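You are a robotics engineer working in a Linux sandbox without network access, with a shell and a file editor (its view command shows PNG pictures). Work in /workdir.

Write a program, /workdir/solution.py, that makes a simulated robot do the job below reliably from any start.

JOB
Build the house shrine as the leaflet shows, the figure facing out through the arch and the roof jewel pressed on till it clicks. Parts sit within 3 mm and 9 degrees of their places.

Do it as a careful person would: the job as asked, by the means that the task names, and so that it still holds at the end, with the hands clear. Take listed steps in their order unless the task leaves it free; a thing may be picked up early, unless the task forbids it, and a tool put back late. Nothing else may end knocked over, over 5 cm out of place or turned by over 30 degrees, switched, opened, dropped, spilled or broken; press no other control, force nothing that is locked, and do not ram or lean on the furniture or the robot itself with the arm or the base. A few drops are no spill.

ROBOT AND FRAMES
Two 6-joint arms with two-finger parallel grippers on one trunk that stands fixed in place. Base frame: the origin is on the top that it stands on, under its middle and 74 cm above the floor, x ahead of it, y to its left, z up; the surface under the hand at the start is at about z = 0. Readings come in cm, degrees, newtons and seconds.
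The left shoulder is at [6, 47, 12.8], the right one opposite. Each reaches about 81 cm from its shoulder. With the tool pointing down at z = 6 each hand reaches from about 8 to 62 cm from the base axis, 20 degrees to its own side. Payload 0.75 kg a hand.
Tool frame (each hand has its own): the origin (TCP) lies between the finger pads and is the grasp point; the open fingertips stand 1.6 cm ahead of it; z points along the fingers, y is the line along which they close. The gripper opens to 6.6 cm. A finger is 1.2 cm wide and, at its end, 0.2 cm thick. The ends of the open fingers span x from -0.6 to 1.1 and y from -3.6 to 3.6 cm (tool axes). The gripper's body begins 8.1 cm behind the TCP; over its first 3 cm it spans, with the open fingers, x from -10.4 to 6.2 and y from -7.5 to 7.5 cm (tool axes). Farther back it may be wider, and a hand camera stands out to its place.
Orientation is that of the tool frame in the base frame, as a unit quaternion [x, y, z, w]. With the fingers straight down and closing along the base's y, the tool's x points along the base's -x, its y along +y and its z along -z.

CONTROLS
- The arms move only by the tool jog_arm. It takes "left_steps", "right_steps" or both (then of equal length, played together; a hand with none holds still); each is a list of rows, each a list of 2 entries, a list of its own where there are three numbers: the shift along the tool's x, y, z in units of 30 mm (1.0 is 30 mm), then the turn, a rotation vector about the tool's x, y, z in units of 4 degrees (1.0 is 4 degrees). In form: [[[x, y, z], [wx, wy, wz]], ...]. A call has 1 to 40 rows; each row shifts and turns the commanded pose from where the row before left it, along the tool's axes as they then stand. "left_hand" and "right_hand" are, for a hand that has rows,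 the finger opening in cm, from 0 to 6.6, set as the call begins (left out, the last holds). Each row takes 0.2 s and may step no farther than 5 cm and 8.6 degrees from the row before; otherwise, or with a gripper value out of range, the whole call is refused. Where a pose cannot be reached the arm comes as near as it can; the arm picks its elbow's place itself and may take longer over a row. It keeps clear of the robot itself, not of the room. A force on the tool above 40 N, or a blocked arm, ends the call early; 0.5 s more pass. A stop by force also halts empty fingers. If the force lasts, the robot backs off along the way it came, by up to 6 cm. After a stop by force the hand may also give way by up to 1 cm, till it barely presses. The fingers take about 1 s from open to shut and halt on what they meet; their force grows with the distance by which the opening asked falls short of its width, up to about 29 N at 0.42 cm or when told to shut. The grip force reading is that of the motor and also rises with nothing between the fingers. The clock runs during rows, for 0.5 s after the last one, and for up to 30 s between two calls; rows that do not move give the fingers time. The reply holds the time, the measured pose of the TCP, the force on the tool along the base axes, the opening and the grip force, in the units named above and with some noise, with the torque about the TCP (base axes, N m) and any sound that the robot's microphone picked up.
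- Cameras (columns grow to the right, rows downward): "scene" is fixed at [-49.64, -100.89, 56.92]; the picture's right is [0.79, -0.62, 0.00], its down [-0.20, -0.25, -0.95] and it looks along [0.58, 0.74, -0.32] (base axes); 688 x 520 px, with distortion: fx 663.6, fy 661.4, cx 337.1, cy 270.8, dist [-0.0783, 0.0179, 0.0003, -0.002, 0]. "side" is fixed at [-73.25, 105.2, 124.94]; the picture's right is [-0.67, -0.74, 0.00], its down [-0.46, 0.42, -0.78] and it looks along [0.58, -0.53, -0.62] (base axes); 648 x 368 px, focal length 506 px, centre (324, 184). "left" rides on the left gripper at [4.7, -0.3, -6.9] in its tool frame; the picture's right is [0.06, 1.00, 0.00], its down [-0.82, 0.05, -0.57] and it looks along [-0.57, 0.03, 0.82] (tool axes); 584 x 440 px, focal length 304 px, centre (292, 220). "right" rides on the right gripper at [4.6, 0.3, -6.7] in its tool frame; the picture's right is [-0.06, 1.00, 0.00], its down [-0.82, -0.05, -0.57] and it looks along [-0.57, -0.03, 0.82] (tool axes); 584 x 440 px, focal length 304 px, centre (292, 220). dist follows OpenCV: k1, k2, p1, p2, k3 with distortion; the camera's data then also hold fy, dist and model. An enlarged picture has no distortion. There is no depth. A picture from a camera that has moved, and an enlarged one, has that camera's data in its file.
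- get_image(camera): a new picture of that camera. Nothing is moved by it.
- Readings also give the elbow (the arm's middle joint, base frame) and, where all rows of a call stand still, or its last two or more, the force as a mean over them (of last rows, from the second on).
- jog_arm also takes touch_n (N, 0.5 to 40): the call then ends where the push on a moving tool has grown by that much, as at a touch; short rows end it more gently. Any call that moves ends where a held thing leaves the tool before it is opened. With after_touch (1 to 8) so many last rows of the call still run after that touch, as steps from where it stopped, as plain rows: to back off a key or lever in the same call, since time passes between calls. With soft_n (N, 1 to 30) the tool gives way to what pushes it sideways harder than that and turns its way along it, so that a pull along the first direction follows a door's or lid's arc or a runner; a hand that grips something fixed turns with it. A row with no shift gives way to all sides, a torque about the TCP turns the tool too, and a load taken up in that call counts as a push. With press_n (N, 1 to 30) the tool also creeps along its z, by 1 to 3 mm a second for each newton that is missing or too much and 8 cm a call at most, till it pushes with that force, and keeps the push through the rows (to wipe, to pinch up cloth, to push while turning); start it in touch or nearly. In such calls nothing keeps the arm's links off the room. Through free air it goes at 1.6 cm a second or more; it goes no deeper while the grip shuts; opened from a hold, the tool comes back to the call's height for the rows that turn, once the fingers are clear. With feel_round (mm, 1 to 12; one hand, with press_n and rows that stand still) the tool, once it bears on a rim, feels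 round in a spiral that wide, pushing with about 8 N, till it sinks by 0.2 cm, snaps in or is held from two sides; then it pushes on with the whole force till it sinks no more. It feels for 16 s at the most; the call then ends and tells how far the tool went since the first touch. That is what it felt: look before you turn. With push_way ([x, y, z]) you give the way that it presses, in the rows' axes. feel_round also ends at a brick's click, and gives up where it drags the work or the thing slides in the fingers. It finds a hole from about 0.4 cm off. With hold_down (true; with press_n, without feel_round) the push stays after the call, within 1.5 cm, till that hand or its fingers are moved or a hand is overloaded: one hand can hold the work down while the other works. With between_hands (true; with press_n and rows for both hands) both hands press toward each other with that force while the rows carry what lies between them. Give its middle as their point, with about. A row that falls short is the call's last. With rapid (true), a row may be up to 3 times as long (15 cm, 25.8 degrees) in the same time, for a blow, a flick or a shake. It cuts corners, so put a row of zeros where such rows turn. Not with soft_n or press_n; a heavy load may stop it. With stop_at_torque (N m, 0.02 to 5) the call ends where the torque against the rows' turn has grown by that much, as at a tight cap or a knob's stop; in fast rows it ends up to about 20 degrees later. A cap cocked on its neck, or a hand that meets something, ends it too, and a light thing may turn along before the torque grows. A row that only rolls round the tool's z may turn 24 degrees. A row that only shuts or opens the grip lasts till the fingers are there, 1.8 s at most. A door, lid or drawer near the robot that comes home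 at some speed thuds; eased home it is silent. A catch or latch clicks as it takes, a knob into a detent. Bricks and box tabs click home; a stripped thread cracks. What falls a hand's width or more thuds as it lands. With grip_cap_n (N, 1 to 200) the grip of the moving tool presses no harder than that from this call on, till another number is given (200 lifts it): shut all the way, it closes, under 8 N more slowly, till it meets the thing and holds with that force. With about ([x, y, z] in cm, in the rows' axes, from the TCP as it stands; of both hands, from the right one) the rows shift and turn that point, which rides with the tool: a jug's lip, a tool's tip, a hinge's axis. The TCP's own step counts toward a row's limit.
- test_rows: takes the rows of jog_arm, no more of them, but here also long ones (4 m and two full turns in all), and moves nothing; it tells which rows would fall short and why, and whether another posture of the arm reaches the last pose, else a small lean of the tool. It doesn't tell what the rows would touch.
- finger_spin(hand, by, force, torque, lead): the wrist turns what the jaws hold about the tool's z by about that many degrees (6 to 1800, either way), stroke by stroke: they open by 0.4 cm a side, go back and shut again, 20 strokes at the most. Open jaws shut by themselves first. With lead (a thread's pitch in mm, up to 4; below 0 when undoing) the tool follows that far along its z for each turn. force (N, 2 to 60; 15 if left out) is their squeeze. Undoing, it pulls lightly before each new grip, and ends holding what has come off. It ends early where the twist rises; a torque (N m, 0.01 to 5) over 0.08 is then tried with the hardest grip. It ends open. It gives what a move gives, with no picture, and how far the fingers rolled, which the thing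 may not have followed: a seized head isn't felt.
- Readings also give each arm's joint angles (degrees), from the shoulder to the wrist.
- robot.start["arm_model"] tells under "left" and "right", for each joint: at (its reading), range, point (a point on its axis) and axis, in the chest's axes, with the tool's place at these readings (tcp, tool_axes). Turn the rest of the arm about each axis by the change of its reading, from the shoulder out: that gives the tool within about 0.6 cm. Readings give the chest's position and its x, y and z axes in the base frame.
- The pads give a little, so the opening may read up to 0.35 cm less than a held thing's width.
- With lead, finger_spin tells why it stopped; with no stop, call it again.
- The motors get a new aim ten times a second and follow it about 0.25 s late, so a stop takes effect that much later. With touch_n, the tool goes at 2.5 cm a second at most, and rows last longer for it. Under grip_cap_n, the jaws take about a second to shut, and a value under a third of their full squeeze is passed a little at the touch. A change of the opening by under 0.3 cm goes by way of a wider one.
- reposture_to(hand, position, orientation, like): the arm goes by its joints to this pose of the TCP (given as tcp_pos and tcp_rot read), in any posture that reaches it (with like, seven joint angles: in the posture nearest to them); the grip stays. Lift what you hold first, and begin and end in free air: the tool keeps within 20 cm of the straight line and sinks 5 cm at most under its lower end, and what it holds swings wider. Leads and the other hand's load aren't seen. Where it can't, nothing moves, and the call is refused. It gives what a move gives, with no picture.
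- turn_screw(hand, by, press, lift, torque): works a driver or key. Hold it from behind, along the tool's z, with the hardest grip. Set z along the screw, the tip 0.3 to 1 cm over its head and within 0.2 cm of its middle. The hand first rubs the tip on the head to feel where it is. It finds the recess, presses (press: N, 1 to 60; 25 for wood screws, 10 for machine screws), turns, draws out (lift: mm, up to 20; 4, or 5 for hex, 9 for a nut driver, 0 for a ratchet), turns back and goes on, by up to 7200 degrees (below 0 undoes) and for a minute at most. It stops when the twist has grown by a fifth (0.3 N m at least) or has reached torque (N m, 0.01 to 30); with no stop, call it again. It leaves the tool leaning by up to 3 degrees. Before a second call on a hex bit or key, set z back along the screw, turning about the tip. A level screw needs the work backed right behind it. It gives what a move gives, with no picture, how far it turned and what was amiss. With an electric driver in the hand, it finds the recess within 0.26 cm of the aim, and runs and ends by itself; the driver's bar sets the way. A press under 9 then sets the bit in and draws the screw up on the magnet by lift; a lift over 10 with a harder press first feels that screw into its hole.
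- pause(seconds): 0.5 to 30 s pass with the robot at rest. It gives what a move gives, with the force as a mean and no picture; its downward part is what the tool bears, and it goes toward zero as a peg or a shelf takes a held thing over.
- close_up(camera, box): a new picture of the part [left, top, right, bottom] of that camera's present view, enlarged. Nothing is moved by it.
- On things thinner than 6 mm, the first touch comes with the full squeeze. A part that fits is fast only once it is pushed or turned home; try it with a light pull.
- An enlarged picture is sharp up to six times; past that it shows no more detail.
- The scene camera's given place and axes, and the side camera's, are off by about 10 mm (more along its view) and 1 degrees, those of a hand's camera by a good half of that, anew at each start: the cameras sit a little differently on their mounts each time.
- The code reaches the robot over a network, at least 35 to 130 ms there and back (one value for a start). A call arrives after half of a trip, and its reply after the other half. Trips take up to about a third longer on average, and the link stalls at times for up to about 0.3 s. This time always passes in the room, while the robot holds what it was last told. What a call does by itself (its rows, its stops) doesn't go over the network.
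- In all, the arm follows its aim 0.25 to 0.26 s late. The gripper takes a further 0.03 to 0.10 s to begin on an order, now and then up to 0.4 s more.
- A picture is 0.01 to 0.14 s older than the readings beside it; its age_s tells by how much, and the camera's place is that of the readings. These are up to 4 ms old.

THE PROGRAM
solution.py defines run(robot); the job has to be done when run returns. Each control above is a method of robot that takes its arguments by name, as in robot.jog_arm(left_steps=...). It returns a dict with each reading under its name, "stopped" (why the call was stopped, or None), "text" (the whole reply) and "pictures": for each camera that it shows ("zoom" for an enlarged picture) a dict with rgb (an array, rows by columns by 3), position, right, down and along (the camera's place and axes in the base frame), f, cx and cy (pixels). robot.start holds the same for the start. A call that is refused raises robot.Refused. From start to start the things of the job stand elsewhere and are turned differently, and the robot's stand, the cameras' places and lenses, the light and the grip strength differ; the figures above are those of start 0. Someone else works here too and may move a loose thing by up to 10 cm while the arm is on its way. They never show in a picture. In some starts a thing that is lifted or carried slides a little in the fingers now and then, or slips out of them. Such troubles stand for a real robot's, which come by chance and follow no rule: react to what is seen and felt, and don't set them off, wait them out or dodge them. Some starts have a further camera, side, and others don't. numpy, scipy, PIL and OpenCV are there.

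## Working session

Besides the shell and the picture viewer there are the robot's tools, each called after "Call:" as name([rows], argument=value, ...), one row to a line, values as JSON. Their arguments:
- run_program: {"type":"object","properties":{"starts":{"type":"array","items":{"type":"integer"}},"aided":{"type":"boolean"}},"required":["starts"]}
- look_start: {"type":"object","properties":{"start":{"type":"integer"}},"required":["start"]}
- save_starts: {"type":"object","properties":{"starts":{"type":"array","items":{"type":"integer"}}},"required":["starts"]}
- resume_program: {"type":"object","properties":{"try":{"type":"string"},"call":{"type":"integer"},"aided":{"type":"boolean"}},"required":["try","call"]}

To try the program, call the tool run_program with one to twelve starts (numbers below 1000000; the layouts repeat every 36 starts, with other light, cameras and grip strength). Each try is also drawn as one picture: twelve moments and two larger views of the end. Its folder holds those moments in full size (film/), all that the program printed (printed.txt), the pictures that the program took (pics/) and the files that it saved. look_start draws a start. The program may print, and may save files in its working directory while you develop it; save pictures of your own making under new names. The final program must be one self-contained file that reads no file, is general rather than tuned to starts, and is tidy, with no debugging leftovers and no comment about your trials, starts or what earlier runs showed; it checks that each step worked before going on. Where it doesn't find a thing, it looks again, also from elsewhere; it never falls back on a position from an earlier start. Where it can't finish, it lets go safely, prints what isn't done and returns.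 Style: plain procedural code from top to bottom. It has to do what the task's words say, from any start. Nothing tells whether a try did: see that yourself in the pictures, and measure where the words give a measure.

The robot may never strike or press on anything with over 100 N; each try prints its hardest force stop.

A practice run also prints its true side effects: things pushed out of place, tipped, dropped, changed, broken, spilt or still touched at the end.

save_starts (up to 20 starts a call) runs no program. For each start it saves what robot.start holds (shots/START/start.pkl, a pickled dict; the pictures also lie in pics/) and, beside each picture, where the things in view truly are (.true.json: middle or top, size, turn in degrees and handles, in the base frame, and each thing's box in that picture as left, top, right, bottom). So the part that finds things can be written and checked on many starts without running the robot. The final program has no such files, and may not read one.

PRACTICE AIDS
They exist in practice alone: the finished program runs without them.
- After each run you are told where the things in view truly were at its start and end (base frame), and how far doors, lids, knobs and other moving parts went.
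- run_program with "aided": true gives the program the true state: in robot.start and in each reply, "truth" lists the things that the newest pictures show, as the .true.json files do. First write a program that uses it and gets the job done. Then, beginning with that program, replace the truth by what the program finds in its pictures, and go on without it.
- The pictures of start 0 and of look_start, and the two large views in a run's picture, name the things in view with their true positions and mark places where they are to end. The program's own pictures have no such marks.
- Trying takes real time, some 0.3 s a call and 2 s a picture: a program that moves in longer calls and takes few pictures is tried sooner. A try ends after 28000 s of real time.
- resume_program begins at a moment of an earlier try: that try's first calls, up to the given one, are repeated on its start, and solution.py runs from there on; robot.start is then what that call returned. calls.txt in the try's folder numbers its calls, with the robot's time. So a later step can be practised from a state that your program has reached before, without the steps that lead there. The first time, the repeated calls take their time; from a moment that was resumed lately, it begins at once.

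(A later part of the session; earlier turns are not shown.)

```bash
cd /workdir && cat src/i_grip.py src/d_models.py; cat exp/log.py exp/sub.py
```

```text
# ---------------------------------------------------------------- choosing grips and places

RECESS = 0.6
# Where each part belongs on the base, in the leaflet's order.
SEATS = {
    'halo': flat(0, 5.7, DECK - 1), 'lotus': flat(0, PEG, DECK), 'figure': flat(0, PEG, DECK + 1.7),
    **{'post %d' % (n + 1): flat(4.5 * i, 3 + 4.5 * j, DECK - 1) for n, (i, j) in enumerate(CORNERS)},
    'plain': flat(0, 7.5, DECK), 'lattice 1': flat(-4.5, 3, DECK, 90), 'lattice 2': flat(4.5, 3, DECK, 90), 'arch': flat(0, -1.5, DECK),
    'bowl': flat(0, -6.9, DECK - RECESS), 'candlestick 1': flat(-5, -6.9, DECK - RECESS), 'candlestick 2': flat(5, -6.9, DECK - RECESS),
    'lid': flat(0, -6.9, DECK - RECESS + 2.18), 'ceiling': flat(0, 3, DECK + 12), 'roof': flat(0, 3, DECK + 13), 'jewel': flat(0, 3, DECK + 18.12)}
ROUND, QUARTERS, HALVES = range(0, 360, 15), range(0, 360, 90), (0, 180)
TILTS = np.array([0, 12, 24, 36, -18])
Grip = namedtuple('Grip', 'tip width opening yaws turns depth')
# Height of the fingertips on the part, its width there, the opening beforehand, the directions of the grip,
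# the turns of the part that make no difference, and how deep the part goes into its seat.
GRIPS = dict(
    base=Grip(2.45, 0.94, 2.8, QUARTERS, [0], 0.0), halo=Grip(8.2, 0.5, 2.2, [0], HALVES, 1.0),
    lotus=Grip(0.5, 4.35, 6.2, range(0, 90, 15), QUARTERS, 0.9), figure=Grip(3.7, 2.9, 5.2, ROUND, [0], 0.9),
    post=Grip(11.0, 1.8, 3.6, [0], QUARTERS, 1.0), plain=Grip(10.0, 0.5, 1.9, [0], HALVES, 12.0),
    lattice=Grip(8.6, 0.5, 2.2, [0], HALVES, 12.0), arch=Grip(10.4, 0.5, 2.2, [0], HALVES, 12.0),
    bowl=Grip(1.5, 4.0, 6.0, [0], ROUND, RECESS), candlestick=Grip(4.7, 0.98, 3.0, [0], ROUND, RECESS),
    lid=Grip(1.75, 1.24, 3.2, [0], ROUND, 0.62), ceiling=Grip(1.15, 3.0, 5.0, [0], QUARTERS, 1.0),
    roof=Grip(3.9, 3.36, 5.4, [0], QUARTERS, 1.4), jewel=Grip(0.85, 2.25, 4.2, [0], ROUND, 0.9),
    prod=Grip(11.8, 0.0, 0.1, [0], ROUND, 0.0))
PINCH = np.array([0.27, 0.0, 1.6])
LIFT = 4.5
SHIFT_COST = 2.5
TIGHTEST = -0.15


def holds(kind):
    """The tool's poses in the frame of a part: one row for each grip, one column for each equivalent turn."""
    grip, rows = GRIPS[kind], []
    for yaw, tilt in product(grip.yaws, TILTS):
        R = aim(yaw, tilt)
        T = pose((0, PEG * (kind == 'base'), grip.tip + 0.5 * abs(R[2, 0]) + 0.4 * abs(R[2, 2])) - R @ (PINCH - (0, 0, 0.4)), R)
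        rows.append([flat(0, 0, 0, turn) @ T for turn in grip.turns])
    return np.array(rows)


HOLDS = {kind: holds(kind) for kind in GRIPS}


def strain(h, tools, rise):
    """How awkward tool poses and the way up from them are for an arm; infinite where it cannot take them."""
    low, high, (trunk, foot) = inverse(h, tools), inverse(h, raised(tools, rise)), body_room(tools)
    cost = ((np.maximum(62 - high[..., 2], 0) / 24) ** 2 + (np.maximum(35 - low[..., 4], 0) / 15) ** 2 + (low[..., 3] / 90) ** 2
            + (np.maximum(np.abs(low[..., 5]) - 150, 0) / 20) ** 2 + np.maximum(np.abs(low - high).max(-1) / rise - 4, 0) / 3
            + np.maximum(2 - trunk, 0) + 2 * np.maximum(1 - foot, 0))
    return np.where((np.minimum(slack(h, low), slack(h, high)) > 1) & (np.abs(low[..., 3]) < 110) & (trunk > 0), cost, np.inf)


def crowding(tools, rise, gap, space):
    """How little room the hand has at tool poses and on the way up from them; infinite where it has none."""
    balls, room = hand_balls(gap), np.inf
    for height in np.linspace(0, rise, 2 + int(rise / 3)):
        points = np.moveaxis(raised(tools, height)[..., :3, :] @ np.c_[balls[:, :3], np.ones(len(balls))].T, -1, -2)
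        free = box_distance(points.reshape(-1, 3), space).reshape(points.shape[:-1])
        free = np.minimum(free, np.where(balls[:, 3] > 1, points[..., 2] - 0.5, 9)) - balls[:, 3]
        room = np.minimum(room, np.min(free - 0.6 * (balls[:, 3] > 1), axis=-1))
    return np.where(room > TIGHTEST, 0.5 / np.clip(room, 0.15, 2.0) + 20 * np.maximum(0.15 - room, 0), np.inf)


def seat_rise(name):
    return GRIPS[kind_of(name)].depth + 3.0


def room_costs(name, T, rise, things):
    """The cost of each grip and turn for the tilt that it needs and for the room that it has among the things."""
    kind = kind_of(name)
    near = {n: P for n, P in things.items() if n != name and (n == 'leaflet' or norm(P[:2, 3] - T[:2, 3]) < 32)}
    tilts = np.tile(TILTS, len(GRIPS[kind].yaws))[:, None]
    return crowding(T @ HOLDS[kind], rise, GRIPS[kind].opening, obstacles('left', things=near, partner=False)) + (tilts / 70) ** 2


def costs(name, T, rise, things):
    """The cost of having a part in hand at a pose, for each arm, grip and turn."""
    return np.array([strain(h, T @ HOLDS[kind_of(name)], rise) for h in SIDE]) + room_costs(name, T, rise, things)


def fits_arm(h, name, tool, rise, things):
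    """Whether the whole arm has room at a tool pose and above it."""
    hand, space = hand_balls(GRIPS[kind_of(name)].opening), obstacles(h, [name], things, partner=False)
    return all(clearance(h, inverse(h, raised(tool, z)), hand, space)[0] > TIGHTEST for z in (0, rise))


def choose_grip(name, target, rise, things, failed=()):
    """The cost, the arm and the hold that best suit both picking a part up and putting it at the target, unlike tool poses that failed."""
    hold, hands = HOLDS[kind_of(name)], list(SIDE)
    pick, place = costs(name, things[name], LIFT, things), costs(name, target, rise, things)
    pick[[ARM[h]['held'] is not None for h in hands]] = np.inf
    for tool in failed:
        pick += 4 * (np.sum((things[name] @ hold * tool)[..., :3, :3], axis=(-2, -1)) > 1 + 2 * np.cos(np.radians(20)))
    for _ in range(60):
        total = pick + place.min(2, keepdims=True)
        arm, grip, first = np.unravel_index(total.argmin(), total.shape)
        last = place[arm, grip].argmin()
        if np.isinf(total.min()):
            break
        if not fits_arm(hands[arm], name, target @ hold[grip, last], rise, things):
            place[arm, grip, last] = np.inf
        elif not fits_arm(hands[arm], name, things[name] @ hold[grip, first], LIFT, things):
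            pick[arm, grip, first] = np.inf
        else:
            return total.min(), hands[arm], hold[grip, first]
    return np.inf, None, None


def foreseen(site, name):
    """The things as they will stand when it is a part's turn."""
    earlier = list(SEATS)[:list(SEATS).index(name)]
    return {**THINGS, 'base': site, **{part: site @ SEATS[part] for part in earlier}}


def covered(poses, name):
    """Points spread over the ground that a thing covers at each of some poses."""
    a, b = BLOCKS[kind_of(name)][0][:2]
    points = np.array(list(product(np.linspace(-a, a, 2 + int(a)), np.linspace(-b, b, 2 + int(b)), [0.5], [1])))
    return (poses[..., :3, :] @ points.T).swapaxes(-1, -2)


def gaps(points, names):
    """How far each of an array of points stays from the named things."""
    space = obstacles('left', things={n: THINGS[n] for n in names}, partner=False)
    return box_distance(points.reshape(-1, 3), space).reshape(points.shape[:-1])


def way(A, B):
    """Poses on the straight way from one to another."""
    step = between(A, B)
    return np.array([nudge(A, step * share) for share in np.linspace(0, 1, 2 + int(norm(step[:3]) / 2 + norm(step[3:]) * 6))])


def resting_place(name, site):
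    """A free place on the table, off the base's way to its site, where a part can be put down and taken to its seat from, or None."""
    kind, here, seat, later = kind_of(name), THINGS[name], site @ SEATS[name], foreseen(site, name)
    spots = GROUND[::6, ::6][free_ground([name])[::6, ::6]]
    swept = covered(way(THINGS['base'], site), 'base').reshape(-1, 3)
    room = np.minimum(gaps(spots, set(THINGS) - {name}), cdist(spots, swept).min(1) - 1) - BLOCKS[kind][0][0]
    keep = (room > 2.5) & (spots[:, 0] > 12) & (np.abs(spots[:, 1]) < 40)
    turns = range(0, 360 // len(GRIPS[kind].turns), 45)
    places = np.array([flat(x, y, 0, yaw) for x, y, _ in spots[keep] for yaw in turns])
    there = np.array([strain(h, places[:, None, None] @ HOLDS[kind], LIFT) for h in SIDE]).min(3)
    total = 8 / np.minimum(np.repeat(room[keep], len(turns)), 8) + np.linalg.norm(places[:, :2, 3] - here[:2, 3], axis=1) / 50
    for T, rise, things in ((here, LIFT, THINGS), (seat, seat_rise(name), later)):
        total = total + (there + costs(name, T, rise, things).min(2)[:, None]).min((0, 2))
    for T in places[np.argsort(total)[:30]]:
        if choose_grip(name, T, LIFT, THINGS)[1] and choose_grip(name, seat, seat_rise(name), {**later, name: T})[1]:
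            return T
    return None


def site_cost(site, blockers):
    """The cost of building at a site, and all small parts that have to be put elsewhere first."""
    total, blockers = 0.0, list(blockers)
    for name, seat in SEATS.items():
        things = {n: T for n, T in foreseen(site, name).items() if n == name or n not in blockers or T is not THINGS[n]}
        cost = np.inf if name in blockers else choose_grip(name, site @ seat, seat_rise(name), things)[0]
        if name in SMALL and cost > 3.5:
            aside = choose_grip(name, site @ seat, seat_rise(name), {**things, name: raised(site @ seat, 0.5)})[0]
            if name in blockers or aside + SHIFT_COST < cost:
                cost, blockers = aside + SHIFT_COST, blockers + [name] * (name not in blockers)
        total += min(cost, 40)
    return total, blockers


def building_site():
    """The place for the base from which the arms best reach all seats, and the small parts that are in the way there."""
    here, fixed = THINGS['base'], set(THINGS) - set(SMALL) - {'base'}
    sites = np.array([here] + [flat(x, y, 0, yaw_of(here) + turn) for x, y, turn in product(range(16, 42, 2), range(-13, 11, 2), range(-24, 25, 12))])
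    points = covered(sites, 'base')
    room = np.minimum(gaps(points, fixed), np.linalg.norm(points, axis=2) - 7).min(1)
    sites, room = (a[(room > 1.2) | (np.arange(len(room)) == 0)] for a in (sites, room))
    effort = 6 / np.clip(room, 1, 6) + [norm(between(here, T) * (1, 1, 1, 12, 12, 12)) / 12 + 1.5 * (n > 0) for n, T in enumerate(sites)]
    total = effort.copy()
    for name, seat in SEATS.items():
        things = foreseen(np.eye(4), name)
        built = {n: T for n, T in things.items() if T is not THINGS[n]}
        pick = costs(name, THINGS[name], LIFT, {n: T for n, T in things.items() if n not in built}).min(2)
        if name in SMALL:
            pick = np.minimum(pick, min(pick.min(), 9) + SHIFT_COST)
        place = np.array([strain(h, (sites @ seat)[:, None, None] @ HOLDS[kind_of(name)], seat_rise(name)) for h in SIDE])
        place = place + room_costs(name, seat, seat_rise(name), built)
        total += np.minimum((place.min(3) + pick[:, None]).min((0, 2)), 40)
    options, checked = [], []
    for n in np.argsort(total)[:200]:
        swept = covered(way(here, sites[n]), 'base')
        if n == 0 or gaps(swept, fixed).min() > min(1.0, room[0] - 0.3):
            blockers = [name for name in SMALL if n and gaps(swept, [name]).min() < 1.2]
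            options.append((total[n] + SHIFT_COST * len(blockers), n, blockers))
    for _, n, blockers in sorted(options):
        if len(checked) > 5 and min(checked)[0] < 45 or len(checked) > 20:
            break
        if all(norm(between(sites[n], sites[m]) * (1, 1, 1, 12, 12, 12)) > 3 for _, m, _ in checked):
            if n == 0 or choose_grip('base', sites[n], LIFT, {k: T for k, T in THINGS.items() if k not in blockers})[1]:
                cost, blockers = site_cost(sites[n], blockers)
                checked.append((cost + effort[n], n, blockers))
    _, n, blockers = min(checked, default=(0, 0, []))
    return sites[n], blockers


# ---------------------------------------------------------------- shapes of the gripper and of the kit

def fingers(gap, whole=True):
    """The fingers in the tool frame; their tapered ends alone, or with the part next to the camera."""
    pieces = []
    for s in (-1, 1):
        ends = [(x, s * (gap / 2 + y), 1.6) for x in (-0.223, 0.77) for y in (0.0, 0.165)]
        ends += [(x, s * (gap / 2 + y), -3.0) for x in (-1.787, 1.721) for y in (0.412, 2.075)]
        pieces.append(solid(ends, 'black', False))
        if whole:
            roots = [(x, s * (gap / 2 + y), z) for x0, x1, y0, y1, z in
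                     ((-1.8, 1.7, 0.4, 2.1, -2.9), (-2.6, 2.45, 0.45, 2.5, -4.2), (-2.6, 2.45, 0.5, 2.9, -5.6))
                     for x in (x0, x1) for y in (y0, y1)]
            pieces.append(solid(roots, 'black', False))
    return pieces


def pit(a, b, z, x=0.0, y=0.0):
    return box(a, b, z - 0.004, z + 0.004, 'pit', x, y)


def peg(a, top, z0, z1, z2, x=0.0, y=0.0):
    return stack([(a, a, z0), (a, a, z1), (top, top, z2)], 'tan', x, y)


def limb(a, b, radius, stuff):
    """A rod with round ends."""
    ball = unit([(i, j, k) for i in (-1, 0, 1) for j in (-1, 0, 1) for k in (-1, 0, 1) if i or j or k]) * radius
    return solid(np.r_[ball + a, ball + b], stuff, False)


def eave(i, j):
    """An upturned corner of the roof."""
    points = [(8.2, 8.2, 0.6), (8.2, 8.2, 1.45), (5, 5, 0), (5, 5, 1.65), (8.13, 5, 0), (5, 8.13, 0), (8.13, 5, 0.75), (5, 8.13, 0.75)]
    return solid(np.array(points) * (i, j, 1), 'slate', False)


DECK, PEG = 2.4, 2.7
CORNERS = [(-1, 1), (1, 1), (-1, -1), (1, -1)]
LEAF = [(1.35, 1.27), (2.54, 3.9), (2.78, 6.1), (2.36, 7.9), (1.5, 9.3), (0.07, 11.2)]
PANEL = [(3.7, 0), (3.95, 0.25), (3.95, 11.55), (3.7, 11.8)]
SHAPES = dict(
    base=[box(7.5, 9.8, 0, 1.15, 'black'), box(7.1, 9.4, 1.15, DECK, 'red'), pit(1.03, 0.28, DECK, 0, 5.7), peg(0.47, 0.33, DECK, 3.1, 3.3, 0, PEG)]
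    + [pit(0.53, 0.53, DECK, 4.5 * i, 3 + 4.5 * j) for i, j in CORNERS]
    + [turned([(r, DECK - 0.004), (r, DECK + 0.004)], 'pit', x, -6.9) for r, x in ((1.25, -5), (1.35, 0), (1.25, 5))],
    halo=[solid([(i * a * share, j * b, z) for a, z in LEAF for share, b in ((1, 0.15), (0.55, 0.21)) for i, j in CORNERS], 'gold', False),
          box(1.28, 0.32, 1, 1.27, 'gold'), stack([(0.88, 0.13, 0), (0.98, 0.23, 0.1), (0.98, 0.23, 1)], 'gold')],
    lotus=[turned([(1.8, 0), (1.8, 0.3)], 'gold'), turned([(1.8, 0.3), (2.2, 0.84), (2.11, 1.7)], 'gold', creases=True), peg(0.39, 0.27, 1.7, 2.38, 2.6)],
    figure=[turned(profile, 'robe', squash=0.8) for profile in (
        [(1.6, 0), (1.4, 2)], [(1.4, 2), (1.55, 3.9), (1.43, 5.03), (0.82, 5.66)], [(0.85, 5.6), (0.89, 6.37), (0.68, 7.02), (0.2, 7.43)])]
    + [box(0.14, 0.1, 0.55, 3.3, 'gold', 0, -1.25, False), turned([(0.15, 5.7), (0.44, 6.0), (0.44, 6.57), (0.15, 6.92)], 'tan', 0, -0.53, 0.75)]
    + [limb(a, (1.35 * s, -0.82, 3.36), 0.37, 'robe') for s in (-1, 1) for a in ((1.2 * s, -0.32, 4.7), (0, -1.46, 3.88))],
    post=[box(0.2875, 0.2875, 1, 13, 'red', 0.6125 * i, 0.6125 * j) for i, j in CORNERS]
    + [box(0.5, 0.5, 1, 13, 'red'), peg(0.35, 0.15, 13, 13.55, 14), peg(0.48, 0.36, 1, 0.25, 0)],
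    plain=[sheet(PANEL, 0.25, 'brown')], lattice=[sheet(PANEL, 0.25, 'tan')],
    arch=[solid([(s * x, y, z) for x, z in PANEL + [(2.75, 0), (2.75, 11.8)] for y in (-0.25, 0.25)], 'gold') for s in (-1, 1)]
    + [box(2.75, 0.25, 0, 0.85, 'gold'), box(2.75, 0.25, 10.3, 11.8, 'gold')],
    bowl=[turned([(1.19, 0), (1.29, 0.1), (1.29, 0.8)], 'brown'), turned([(1.46, 2.796), (1.46, 2.804)], 'black'),
          turned([(1.29, 0.8), (1.9, 1.3), (2.0, 1.7), (2.0, 2.6), (1.91, 2.8)], 'brown')],
    candlestick=[turned([(1.11, 0), (1.19, 0.08), (1.19, 0.87), (0.59, 1.28)], 'brown'), turned([(0.59, 1.28), (0.59, 3.55)], 'brown'),
                 turned([(0.59, 2.97), (0.78, 3.29), (0.59, 3.55)], 'brown'), turned([(0.59, 3.55), (0.99, 4.09), (0.99, 4.34)], 'brown'),
                 turned([(0.49, 4.34), (0.49, 6.19), (0.1, 6.4)], 'red')],
    lid=[turned([(1.3, 0), (1.4, 0.1), (1.4, 0.62)], 'gold'), turned([(1.9, 0.62), (1.9, 0.89), (1.34, 1.38), (0.62, 1.7)], 'gold'),
         turned([(0.62, 1.7), (0.62, 2.63), (0.29, 2.91)], 'gold')],
    ceiling=[stack([(5.6, 5.6, 0), (6.2, 6.2, 0.6), (6.2, 6.2, 1)], 'red'), peg(1.5, 1.3, 1, 2.15, 2.4)]
    + [pit(0.4, 0.4, z, 4.5 * i, 4.5 * j) for i, j in CORNERS for z in (0, 1)],
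    roof=[stack([(a, b, 0), (a, b, 0.72), (min(a, 4.7), min(b, 4.7), 1.8)], 'slate', creases=False) for a, b in ((8.13, 5), (5, 8.13))]
    + [stack([(4.7, 4.7, 1.8), (1.68, 1.68, 3.8)], 'slate', creases=False), box(1.68, 1.68, 3.8, 5.12, 'gold'),
       turned([(0.26, 5.12), (0.26, 5.85), (0.16, 6.0)], 'gold')] + [eave(i, j) for i, j in CORNERS],
    jewel=[turned([(0.8, 0), (0.8, 0.3)], 'gold'), turned([(0.8, 0.3), (1.05, 0.8), (1.14, 1.4), (1.0, 2.0), (0.5, 2.6), (0.07, 3.3)], 'gold')],
    rack=[box(4.63, 10.76, 0, 1.8, 'tan')], holder=[box(9.85, 2.9, 0, 2, 'tan')], leaflet=[box(0.05, 21.07, 0, 30.1, 'paper')])

# Rough solids for keeping clear: half width, half depth, bottom, top, corner radius.
BLOCKS = dict(
    base=[(7.5, 9.8, 0, DECK, 0)], halo=[(2.75, 0.25, 1, 8.5, 0), (1.4, 0.2, 0, 11.2, 0)], lotus=[(2.2, 2.2, 0, 1.7, 2.2), (0.4, 0.4, 0, 2.6, 0)],
    figure=[(1.7, 1.5, 0, 5.6, 1.2), (0.9, 0.9, 0, 7.4, 0.9)], post=[(0.9, 0.9, 1, 13, 0), (0.4, 0.4, 0, 14, 0)],
    plain=[(3.95, 0.25, 0, 11.8, 0)], lattice=[(3.95, 0.25, 0, 11.8, 0)], arch=[(3.95, 0.25, 0, 11.8, 0)],
    bowl=[(2, 2, 0, 2.8, 2)], candlestick=[(1.2, 1.2, 0, 1.2, 1.2), (1, 1, 0, 4.4, 1), (0.5, 0.5, 0, 6.4, 0.5)],
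    lid=[(1.9, 1.9, 0, 1.4, 1.9), (0.65, 0.65, 0, 3, 0.65)], ceiling=[(6.2, 6.2, 0, 1, 0), (1.5, 1.5, 0, 2.4, 0)],
    roof=[(8.2, 8.2, 0, 1.5, 0), (4, 4, 0, 3, 0), (1.7, 1.7, 0, 5.1, 0), (0.3, 0.3, 0, 6, 0.3)], jewel=[(1.15, 1.15, 0, 3.3, 1.15)],
    rack=[(4.7, 10.8, 0, 1.8, 0)], holder=[(9.9, 2.9, 0, 2, 0)], leaflet=[(0.3, 21.2, 0, 30.2, 0)])

# How the parts stand in the rack, in the holder and on the base.
STORED = dict(
    rack={'halo': flat(0, -8.92, 1), 'plain': flat(0, -4.38, 0.6), 'lattice 1': flat(0, 0.03, 0.6), 'arch': flat(0, 4.43, 0.6),
          'lattice 2': flat(0, 8.84, 0.6)},
    holder={'post %d' % (n + 1): flat(5 * n - 7.5, 0, 1) for n in range(4)}, base={})


# ---- development logging (not part of the final program)
import os, resource, pickle, time, traceback, zlib
np.set_printoptions(precision=2, suppress=True, linewidth=200)
DEV = dict(calls=0, n=0, out=None)
DEG = np.array([1, 1, 1, 57.296, 57.296, 57.296])
_print = print


def print(*a):
    if DEV['out'] is None:
        DEV['out'] = open('trace.txt', 'a')
    _print('%6.1f #%d' % (LINK['reply']['time_s'], DEV['calls']), *a, file=DEV['out'], flush=True)
    if 'MOCK' in globals():
        _print('%6.1f' % LINK['reply']['time_s'], *a, flush=True)


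class Counted:
    def __init__(s, robot):
        s.r, s.start, s.Refused = robot, robot.start, robot.Refused

    def __getattr__(s, k):
        def f(**a):
            r = getattr(s.r, k)(**a)
            DEV['calls'] += 1
            extra = [l for l in r['text'].split('\n') if not l.startswith(('left_', 'right_', 'chest', 'time_s'))]
            if k == 'jog_arm' and (r['stopped'] or any('sound' in l or 'hear' in l or 'click' in l or 'thud' in l for l in extra)):
                print('   !!', (r['stopped'] or '')[:90], [l for l in extra if 'heard' in l])
                DEV['score'] += '!' if r['stopped'] else '~'
            if k == 'jog_arm' and 'out of reach' in r['text']:
                print('   ?? short', [l[:200] for l in extra if 'out of reach' in l], [np.round(ARM[h]['q']) for h in SIDE])
                DEV['score'] += '?'
            return r
        return f


def slim(v):
    return {k: (cv2.imencode('.jpg', x, [1, 93, cv2.IMWRITE_JPEG_SAMPLING_FACTOR, cv2.IMWRITE_JPEG_SAMPLING_FACTOR_444])[1] if k == 'img' else x)
            for k, x in v.items() if k not in ('layers', 'hand')}


def state():
    return dict(ARM=ARM, SHOULDER=SHOULDER, THINGS=THINGS, STORED=STORED, ROOM=ROOM, SEEN=SEEN, LOST=LOST, calls=DEV['calls'])


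def checkpoint(tag):
    pickle.dump(state(), open('state_%s.pkl' % tag.replace(' ', ''), 'wb'))
    if 'MOCK' in globals():
        pickle.dump(MOCK.__dict__, open('mock_%s.pkl' % tag.replace(' ', ''), 'wb'))
    print('CHECKPOINT', tag, 'cpu %.0f' % time.process_time())


def load_state(path):
    S = pickle.load(open(path, 'rb'))
    for h in SIDE:
        ARM[h].update(S['ARM'][h])
        SHOULDER[h][:] = S['SHOULDER'][h]
    for k in ('THINGS', 'STORED', 'ROOM', 'SEEN', 'LOST'):
        globals()[k].clear()
        globals()[k].update(S[k])
    DEV['calls'] = S['calls']


def record(kind, **data):
    DEV['n'] += 1
    os.makedirs('rec', exist_ok=True)
    pickle.dump(dict(data, kind=kind), open('rec/%03d_%s_%s.pkl' % (DEV['n'], kind, data.get('name', '').replace(' ', '')), 'wb'))
    return DEV['n']


def wrapped(name):
    def put_in(f):
        inner = globals()[name]
        globals()[name] = lambda *a, **k: f(inner, *a, **k)
    return put_in


def miss_of(h, goal):
    point, tool = ARM[h]['stance']['point'], ARM[h]['tool']
    R = THINGS['base'][:3, :3] if 'base' in THINGS else np.eye(3)
    return np.r_[(apply(tool, point) - apply(goal, point)) @ R, np.degrees(between(goal, tool)[3:]) @ R]


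@wrapped('gauge')
def _(inner, name, views, guess, doubt, held, least, yaws=(0,)):
    before, vs, seen = pickle.dumps(state()), [dict(slim(v), hands=[T for _, T in v['hand']]) for v in views], {}
    old = globals()['fit']

    def spy(views, bodies, *a):
        C = old(views, bodies, *a)
        seen.update(part=bodies[0], C=C, views=views, bodies=bodies)
        return C
    globals()['fit'] = spy
    T = inner(name, views, guess, doubt, held, least, yaws)
    globals()['fit'] = old
    n = record('gauge', name=name, views=vs, guess=guess, doubt=doubt, yaws=yaws, held=held, least=least, state=before, T=T)
    part, marks = seen['part'], ''.join('+' if v.get('anchored') else '-' for v in views)
    if len(seen['bodies']) > 1:
        B, seat = inv(THINGS['base']), seat_of(name)
        off = between(B @ seat, B @ nearest_turn(name, part['T'], seat)) * DEG
        tops = [apply(B @ THINGS[s], (0, 0, 13))[:2] - SEATS[s][:2, 3] for s in PANELS.get(name, [])]
        print('  gauge', n, name, marks, 'OK' if T is not None else 'LOW', '%.2f' % part['share'], np.round(part['counts'][:, 0] / np.maximum(part['counts'][:, 1], 1), 2),
              'moved', between(B @ guess, B @ part['T']) * DEG, 'off', off, 'sd', np.sqrt(np.diag(seen['C'])[:3]) * 10, *tops)
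    else:
        print('  gauge', n, name, 'FAILED', marks)
    return T


@wrapped('examine')
def _(inner, name, T):
    before = pickle.dumps(state())
    old = globals()['recognise']

    def spy(views, *a):
        b = old(views, *a)
        print('  examined', name, np.round(b['T'][:3, 3], 2), round(yaw_of(b['T']), 1), len(views), 'share %.2f suits %.2f' % (b['share'], b['suits']))
        return b
    globals()['recognise'] = spy
    try:
        views, found = inner(name, T)
    finally:
        globals()['recognise'] = old
    record('examine', name=name, views=[slim(v) for v in views], guess=T, T=found, state=before)
    return views, found


@wrapped('peaks')
def _(inner, cells, name, *a):
    score, T = inner(cells, name, *a)
    if a:
        print(name, 'peak %.2f' % score, T[:2, 3])
    return score, T


@wrapped('sight')
def _(inner, h, name):
    owner = owner_of(name)
    T, before, seen = THINGS[owner], pickle.dumps(state()), {}
    old = globals()['locate']

    def spy(views, *a):
        seen.update(view=slim(views[0]), found=old(views, *a))
        return seen['found']
    globals()['locate'] = spy
    there = inner(h, name)
    globals()['locate'] = old
    n = record('sight', name=name, h=h, views=[seen['view']], state=before, T=seen['found']['T'])
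    print('  sight', n, name, h, there, 'share %.2f suits %.2f' % (seen['found']['share'], seen['found']['suits']), between(T, seen['found']['T']) * DEG)
    return there


@wrapped('poise')
def _(inner, h, goal, point, height):
    calls = DEV['calls']
    inner(h, goal, point, height)
    print('  poise', DEV['calls'] - calls, miss_of(h, goal), 'q', np.round(ARM[h]['q']))


@wrapped('sink')
def _(inner, h, goal, heights, *a, **k):
    height = inner(h, goal, heights, *a, **k)
    m = miss_of(h, goal)
    print('    sink %.2f: %.2f' % (heights[-1], height), m[[0, 1, 3, 4, 5]], 'fz', LINK['reply'][h + '_ft_force'][2])
    return height


@wrapped('press')
def _(inner, h, force):
    before = apply(ARM[h]['tool'], ARM[h]['stance']['point'])
    inner(h, force)
    print('    press', force, apply(ARM[h]['tool'], ARM[h]['stance']['point']) - before, LINK['reply'][h + '_ft_force'], LINK['clicked'])


for _name in ('insert', 'feed_panel', 'confirm'):
    @wrapped(_name)
    def _(inner, *a, _name=_name):
        result = inner(*a)
        print('  >>', _name, result)
        DEV['score'] += dict(insert='.x', feed_panel=('', 'f'), confirm=('', 'C'))[_name][not result]
        return result


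@wrapped('grasp')
def _(inner, name, target, rise):
    h = inner(name, target, rise)
    print('  grasped', name, h, 'gap', ARM[h]['gap'], LINK['reply'][h + '_gripper_force'], 'tilt %.0f' % (180 - lean_of(ARM[h]['tool'])))
    return h


@wrapped('right_post')
def _(inner, post):
    print('  righting', post, apply(STORED['base'][post], (0, 0, 13))[:2] - SEATS[post][:2, 3])
    DEV['score'] += 'R'
    inner(post)


@wrapped('building_site')
def _(inner):
    site, blockers = inner()
    print('site', THINGS['base'][:2, 3], round(yaw_of(THINGS['base'])), '->', site[:2, 3], round(yaw_of(site)), blockers)
    return site, blockers


@wrapped('seat_part')
def _(inner, name):
    if DEV.get('parts') and kind_of(name) not in DEV['parts'] or name in STORED['base']:
        return
    if LINK['reply']['time_s'] > DEV['limit']:
        raise Trouble('time limit')
    print('=====', name)
    DEV['score'] += ' ' + name[:2]
    try:
        inner(name)
    except Exception:
        print(traceback.format_exc())
        raise
    checkpoint(name)
    if name == DEV.get('last'):
        raise Trouble('last part')


@wrapped('prepare_site')
def _(inner):
    if not STORED['base']:
        checkpoint('survey')
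        inner()
        checkpoint('site')


@wrapped('connect')
def _(inner, robot):
    if DEV.get('resume'):
        LINK['robot'], LINK['reply'] = robot, robot.start
    else:
        inner(robot)


@wrapped('learn_arms')
def _(inner):
    if not DEV.get('resume'):
        return inner()
    load_state(DEV['resume'])
    take_in(LINK['robot'].start)
    return []


@wrapped('run')
def _(inner, robot):
    DEV.update(score='', limit=DEV.get('limit', 3000))
    tag = os.environ.get('FROM')
    if tag:
        MOCK.__dict__.update(pickle.load(open('mock_%s.pkl' % tag.replace(' ', ''), 'rb')))
        MOCK.cpu = 0
        MOCK.start.update(MOCK.reply())
        DEV.update(resume='state_%s.pkl' % tag.replace(' ', ''), last=os.environ.get('TO'))
    inner(Counted(robot))
    _print('built', len(STORED['base']), LINK['clicked'], DEV['score'], 'cpu %.0f' % time.process_time(), 'MB', resource.getrusage(0).ru_maxrss // 1024)
DEV.update(resume='/workdir/state_1057_578.pkl', parts=['arch'], last='arch')


def tip_over(post, axis):
    outward = THINGS['base'][:3, axis] * CORNERS[POSTS.index(post)][axis]
    start = moved(THINGS['base'] @ SEATS[post], -3.0 * outward)
    _, h, hold = choose_grip('prod', start, LIFT, {**THINGS, 'prod': start})
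    if h and hover(h, start @ hold, 0.1) and sight(h, post):
        upright = THINGS['base'] @ SEATS[post]
        goal, space = moved(upright, -3.0 * outward) @ hold, obstacles(h, things={post: upright}, partner=False)
        if lower_hand(h, goal):
            free = clearance(h, inverse(h, goal), hand_balls(0), space)[0]
            print('free', free)
            for push in np.linspace(0.4, free + 1.6, 9):
                sink(h, moved(goal, push * outward), [0.0])
        lift_hand(h, LIFT)


@wrapped('prepare_site')
def _(inner):
    STORED['base'].pop('post 2'), THINGS.pop('post 2')
    STORED['base']['post 3'] = SEATS['post 3']
    put('base', THINGS['base'])
    draw_up(holder())
    tip_over('post 3', 0)
```

```bash
cd /workdir && ls runs | tail -4; cut -c1-220 runs/031*/trace.txt | head -70; grep -h "LOW\|FAILED" runs/029*/trace.txt | cut -c1-140
```

```text
029_start1063
029_start1071
030_start1057
031_start1057
1302.9 #583   sight 1 post 3 left True share 0.62 suits 0.59 [ 0.03 -0.1  -0.03  0.09 -0.11  0.3 ]
1304.5 #584   poise 1 [-0.04  0.13  2.54 -0.04  0.77  0.22] q [74. 27. 62.  0. 79. -1.]
1306.1 #585     sink 1.70: 1.57 [-0.06  0.15 -0.04  0.77  0.25] fz 1.1
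1307.8 #586     sink 0.60: 1.07 [ 0.13  0.04 -0.01  0.19 -0.06] fz 2.3
1309.4 #587     sink 0.47: 0.59 [ 0.06  0.04  0.08  0.26 -0.04] fz 1.5
1311.1 #588     sink -0.01: -0.06 [-0.05  0.05  0.04  0.51 -0.03] fz 1.8
1311.1 #588 free 1.0571775926012352
1312.3 #589     sink 0.00: -0.20 [ 0.01  0.02  0.    1.35 -0.05] fz -0.6
1313.6 #590     sink 0.00: -0.25 [ 0.04 -0.02 -0.22  2.04 -0.08] fz -0.8
1314.8 #591     sink 0.00: -0.29 [ 0.05 -0.03 -0.2   2.77 -0.01] fz -0.1
1316.0 #592     sink 0.00: -0.33 [-0.   -0.06 -0.3   3.69 -0.03] fz -0.1
1317.3 #593     sink 0.00: -0.35 [-0.04 -0.1  -0.41  4.62 -0.07] fz -0.8
1318.5 #594     sink 0.00: -0.35 [-0.13 -0.   -0.1   5.55 -0.04] fz -1.4
1319.8 #595     sink 0.00: -0.34 [ 0.09 -0.07 -0.4   5.76 -0.08] fz 0.2
1321.0 #596     sink 0.00: -0.39 [-0.11 -0.06 -0.36  7.06 -0.08] fz -2.2
1322.3 #597     sink 0.00: -0.36 [-0.07 -0.01 -0.11  7.68 -0.06] fz -1.2
1324.3 #598 ===== arch
1324.3 #599    ?? short ['right hand out of reach, approached as far as the arm can: row 16 (row 16: the arm would meet the other arm; short by 1.5 cm and 4.0 degrees)'] [array([74., 27., 59.,  0., 90., -1.]), array([ 40
1328.2 #600    ?? short ['right hand out of reach, approached as far as the arm can: row 1 (row 1: the arm would meet the other arm; short by 0.9 cm and 2.0 degrees)'] [array([73., 27., 59.,  0., 91.,  1.]), array([ 62.,
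1329.1 #601    ?? short ['right hand out of reach, approached as far as the arm can: row 1 (row 1: the arm would meet the other arm; short by 0.4 cm and 1.0 degrees)'] [array([73., 27., 59.,  0., 91.,  1.]), array([ 62.,
1330.0 #602    ?? short ['right hand out of reach, approached as far as the arm can: row 36 (row 36: the arm would meet the other arm; short by 0.6 cm and 1.0 degrees)'] [array([73., 27., 59.,  0., 91.,  1.]), array([ 62
1338.0 #603    ?? short ['right hand out of reach, approached as far as the arm can: row 1 (row 1: the arm would meet the other arm; short by 1.6 cm and 2.0 degrees)'] [array([74., 28., 59., -0., 90., -1.]), array([ 77.,
1338.9 #604    ?? short ['right hand out of reach, approached as far as the arm can: row 1 (row 1: the arm would meet the other arm; short by 1.6 cm and 2.0 degrees)'] [array([74., 28., 59., -0., 90., -1.]), array([ 77.,
1339.7 #604 the place of the arch is out of reach
1355.0 #609   examined base [22.56 -4.85 -0.13] -75.1 2 share 0.86 suits 0.54
1370.3 #614   gauge 3 arch ++ LOW 0.43 [0.41 0.46] moved [-0.47 -0.41 -0.17 -0.77  1.69 -0.07] off [-0.96 -0.68 11.92 -2.44  0.02  0.01] sd [0.41 0.83 0.82] [ 0. -0.] [ 0.05 -0.09]
1375.7 #618   gauge 4 arch +++ LOW 0.26 [0.39 0.13 0.36] moved [-1.   -0.39 -0.56 -0.65  1.83 -0.75] off [-1.49 -0.67 11.52 -2.33  0.16 -0.68] sd [0.41 0.62 0.47] [ 0. -0.] [ 0.05 -0.09]
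1380.7 #622   gauge 5 arch +++ LOW 0.15 [0.11 0.08 0.65] moved [-2.29  0.31 -1.36  2.66  5.16 -1.12] off [-2.77  0.   10.71  0.89  3.43 -1.04] sd [0.55 0.68 0.46] [ 0. -0.] [ 0.05 -0.09]
1380.7 #622 the arch is not seen at the shrine
1390.7 #627   examined base [22.47 -4.8  -0.08] -75.1 2 share 0.85 suits 0.59
1399.2 #631   gauge 7 arch ++ OK 0.55 [0.49 0.59] moved [-0.19  0.06 -0.06  0.8   0.31  1.31] off [-0.42 -0.05 12.42 -0.25 -1.21  0.94] sd [0.7  2.23 1.17] [0.04 0.08] [0.06 0.05]
1401.3 #632   poise 1 [-0.06 -0.14  1.87  0.35  0.58  0.26] q [ 69.  17.  56.   3. 103. -34.]
1403.1 #633     sink 13.00: 12.75 [-0.03 -0.05  0.16  0.27  0.37] fz 1.9
1405.0 #634     sink 13.00: 12.88 [ 0.05 -0.    0.29  0.09 -0.12] fz 1.6
1406.8 #635     sink 13.00: 13.09 [-0.13 -0.16  0.03  0.61  0.03] fz 1.8
1412.6 #639   gauge 8 arch +++ LOW 0.30 [0.53 0.06 0.6 ] moved [-0.04  0.02  0.04  0.15  0.05  0.31] off [-0.17 -0.18 13.05  0.08  0.59  0.34] sd [0.34 0.87 0.58] [0.04 0.08] [0.06 0.05]
1417.5 #643   gauge 9 arch +++ LOW 0.18 [0.07 0.07 0.61] moved [-0.2  -0.11 -0.1   0.46  0.79  0.12] off [-0.32 -0.31 12.89  0.46  1.24  0.07] sd [0.38 0.64 0.5 ] [0.04 0.08] [0.06 0.05]
1420.5 #644     sink 12.70: 12.39 [ 0.01 -0.04  0.04  0.03 -0.03] fz 2.4
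1423.3 #645     sink 11.90: 11.84 [-0.07  0.09  0.05  0.03  0.09] fz 3.3
1423.3 #647   gauge 10 arch ++ LOW 0.25 [0.09 0.58] moved [-0.26  0.    0.01  0.06  1.21  0.22] off [-0.33  0.11 11.85  0.11  1.24  0.3 ] sd [0.32 0.86 0.53] [0.04 0.08] [0.06 0.05]
1425.9 #648     sink 11.62: 11.52 [-0.1   0.08  0.12 -0.06  0.1 ] fz 4.2
1425.9 #650   gauge 11 arch ++ LOW 0.24 [0.08 0.57] moved [-0.23  0.    0.01  0.06  1.13  0.21] off [-0.34  0.1  11.53  0.19  1.07  0.3 ] sd [0.31 0.77 0.52] [0.04 0.08] [0.06 0.05]
1428.5 #651     sink 11.17: 11.18 [-0.12 -0.01 -0.13 -0.11  0.12] fz 3.9
1430.1 #652     sink 10.83: 11.03 [-0.11  0.05  0.04 -0.14  0.12] fz 1.4
1431.8 #653     sink 10.72: 10.84 [-0.1   0.09  0.02 -0.3   0.13] fz 3.7
1431.8 #655   gauge 12 arch ++ LOW 0.26 [0.13 0.52] moved [ 0.03 -0.03 -0.02  0.01 -0.13  0.12] off [-0.08  0.07 10.82  0.03 -0.43  0.25] sd [0.26 0.58 0.52] [0.04 0.08] [0.06 0.05]
1434.5 #656     sink 9.54: 8.76 [-0.08  0.08 -0.35 -0.75  0.14] fz 4.3
1434.5 #658   gauge 13 arch ++ LOW 0.25 [0.17 0.42] moved [ 0.03 -0.01  0.02  0.1   0.15  0.04] off [-0.06  0.09  8.78 -0.25 -0.6   0.18] sd [0.26 0.74 0.61] [0.04 0.08] [0.06 0.05]
1437.4 #659     sink 7.46: 7.51 [0.09 0.18 0.07 0.   0.03] fz 3.5
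1439.2 #660     sink 6.21: 6.37 [-0.03  0.09  0.09  0.16  0.08] fz 4.3
1441.1 #661     sink 5.07: 5.29 [ 0.01  0.08  0.16  0.07 -0.03] fz 3.6
1442.9 #662     sink 3.99: 4.07 [-0.12  0.08  0.27  0.31 -0.05] fz 1.6
1444.8 #663     sink 2.77: 2.95 [ 0.04 -0.2   0.07  0.01 -0.09] fz 2.2
1446.6 #664     sink 1.65: 2.19 [-0.02  0.03  0.36  0.38  0.1 ] fz 0.1
1448.5 #665     sink 0.89: 1.24 [-0.09 -0.08  0.26  0.31 -0.03] fz 1.1
1450.3 #666     sink 0.70: 0.75 [-0.1  -0.09  0.15  0.08 -0.1 ] fz 1.4
1450.3 #666   >> feed_panel True
1452.0 #667     sink 0.35: 0.38 [-0.09 -0.05  0.05  0.01 -0.15] fz 1.9
1453.6 #668     sink -0.02: 0.14 [-0.06 -0.06 -0.04 -0.06 -0.07] fz 1.8
1455.3 #669     sink -0.26: -0.04 [-0.07 -0.06 -0.04 -0.06 -0.07] fz 1.6
1457.0 #670     sink -0.30: -0.09 [-0.05 -0.01 -0.04 -0.06 -0.06] fz 1.1
1458.7 #671     sink -0.45: -0.16 [-0.03  0.02 -0.04 -0.06 -0.06] fz 1.4
1458.7 #673   gauge 14 arch FAILED -+
1458.7 #673   >> insert True
1464.2 #678   gauge 15 arch -+ LOW 0.22 [0.22] moved [ 0.   -0.19 -0.    4.26 -0.01  0.07] off [ 0.   -0.19 -0.    4.26 -0.01  0.07] sd [0.78 1.11 1.17] [0.04 0.08] [0.06 0.05]
1468.7 #682   gauge 16 arch --+ LOW 0.30 [0.3] moved [ 0.   -0.7  -0.09  2.42 -0.31 -1.31] off [ 0.   -0.7  -0.09  2.42 -0.31 -1.31] sd [0.78 1.84 2.05] [0.04 0.08] [0.06 0.05]
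1477.2 #686   gauge 17 arch -++ OK 0.39 [0.38 0.41] moved [-0.1  -0.71  0.54  1.73 -1.29 -1.44] off [-0.08 -0.68  0.56  1.73 -1.29 -1.68] sd [0.54 0.65 0.46] [0.03 0.03] [0.03 0.03]
1477.2 #686   >> confirm False
1486.1 #690   examined base [22.54 -4.84  0.03] -75.1 2 share 0.68 suits 0.44
1496.5 #694   sight 19 arch right False share 0.47 suits 0.18 [ 0.1   0.17  0.08  0.02  0.04 -0.26]
1515.2 #684   gauge 97 candlestick 1 FAILED -+
1556.5 #703   gauge 100 candlestick 1 FAILED -+
```

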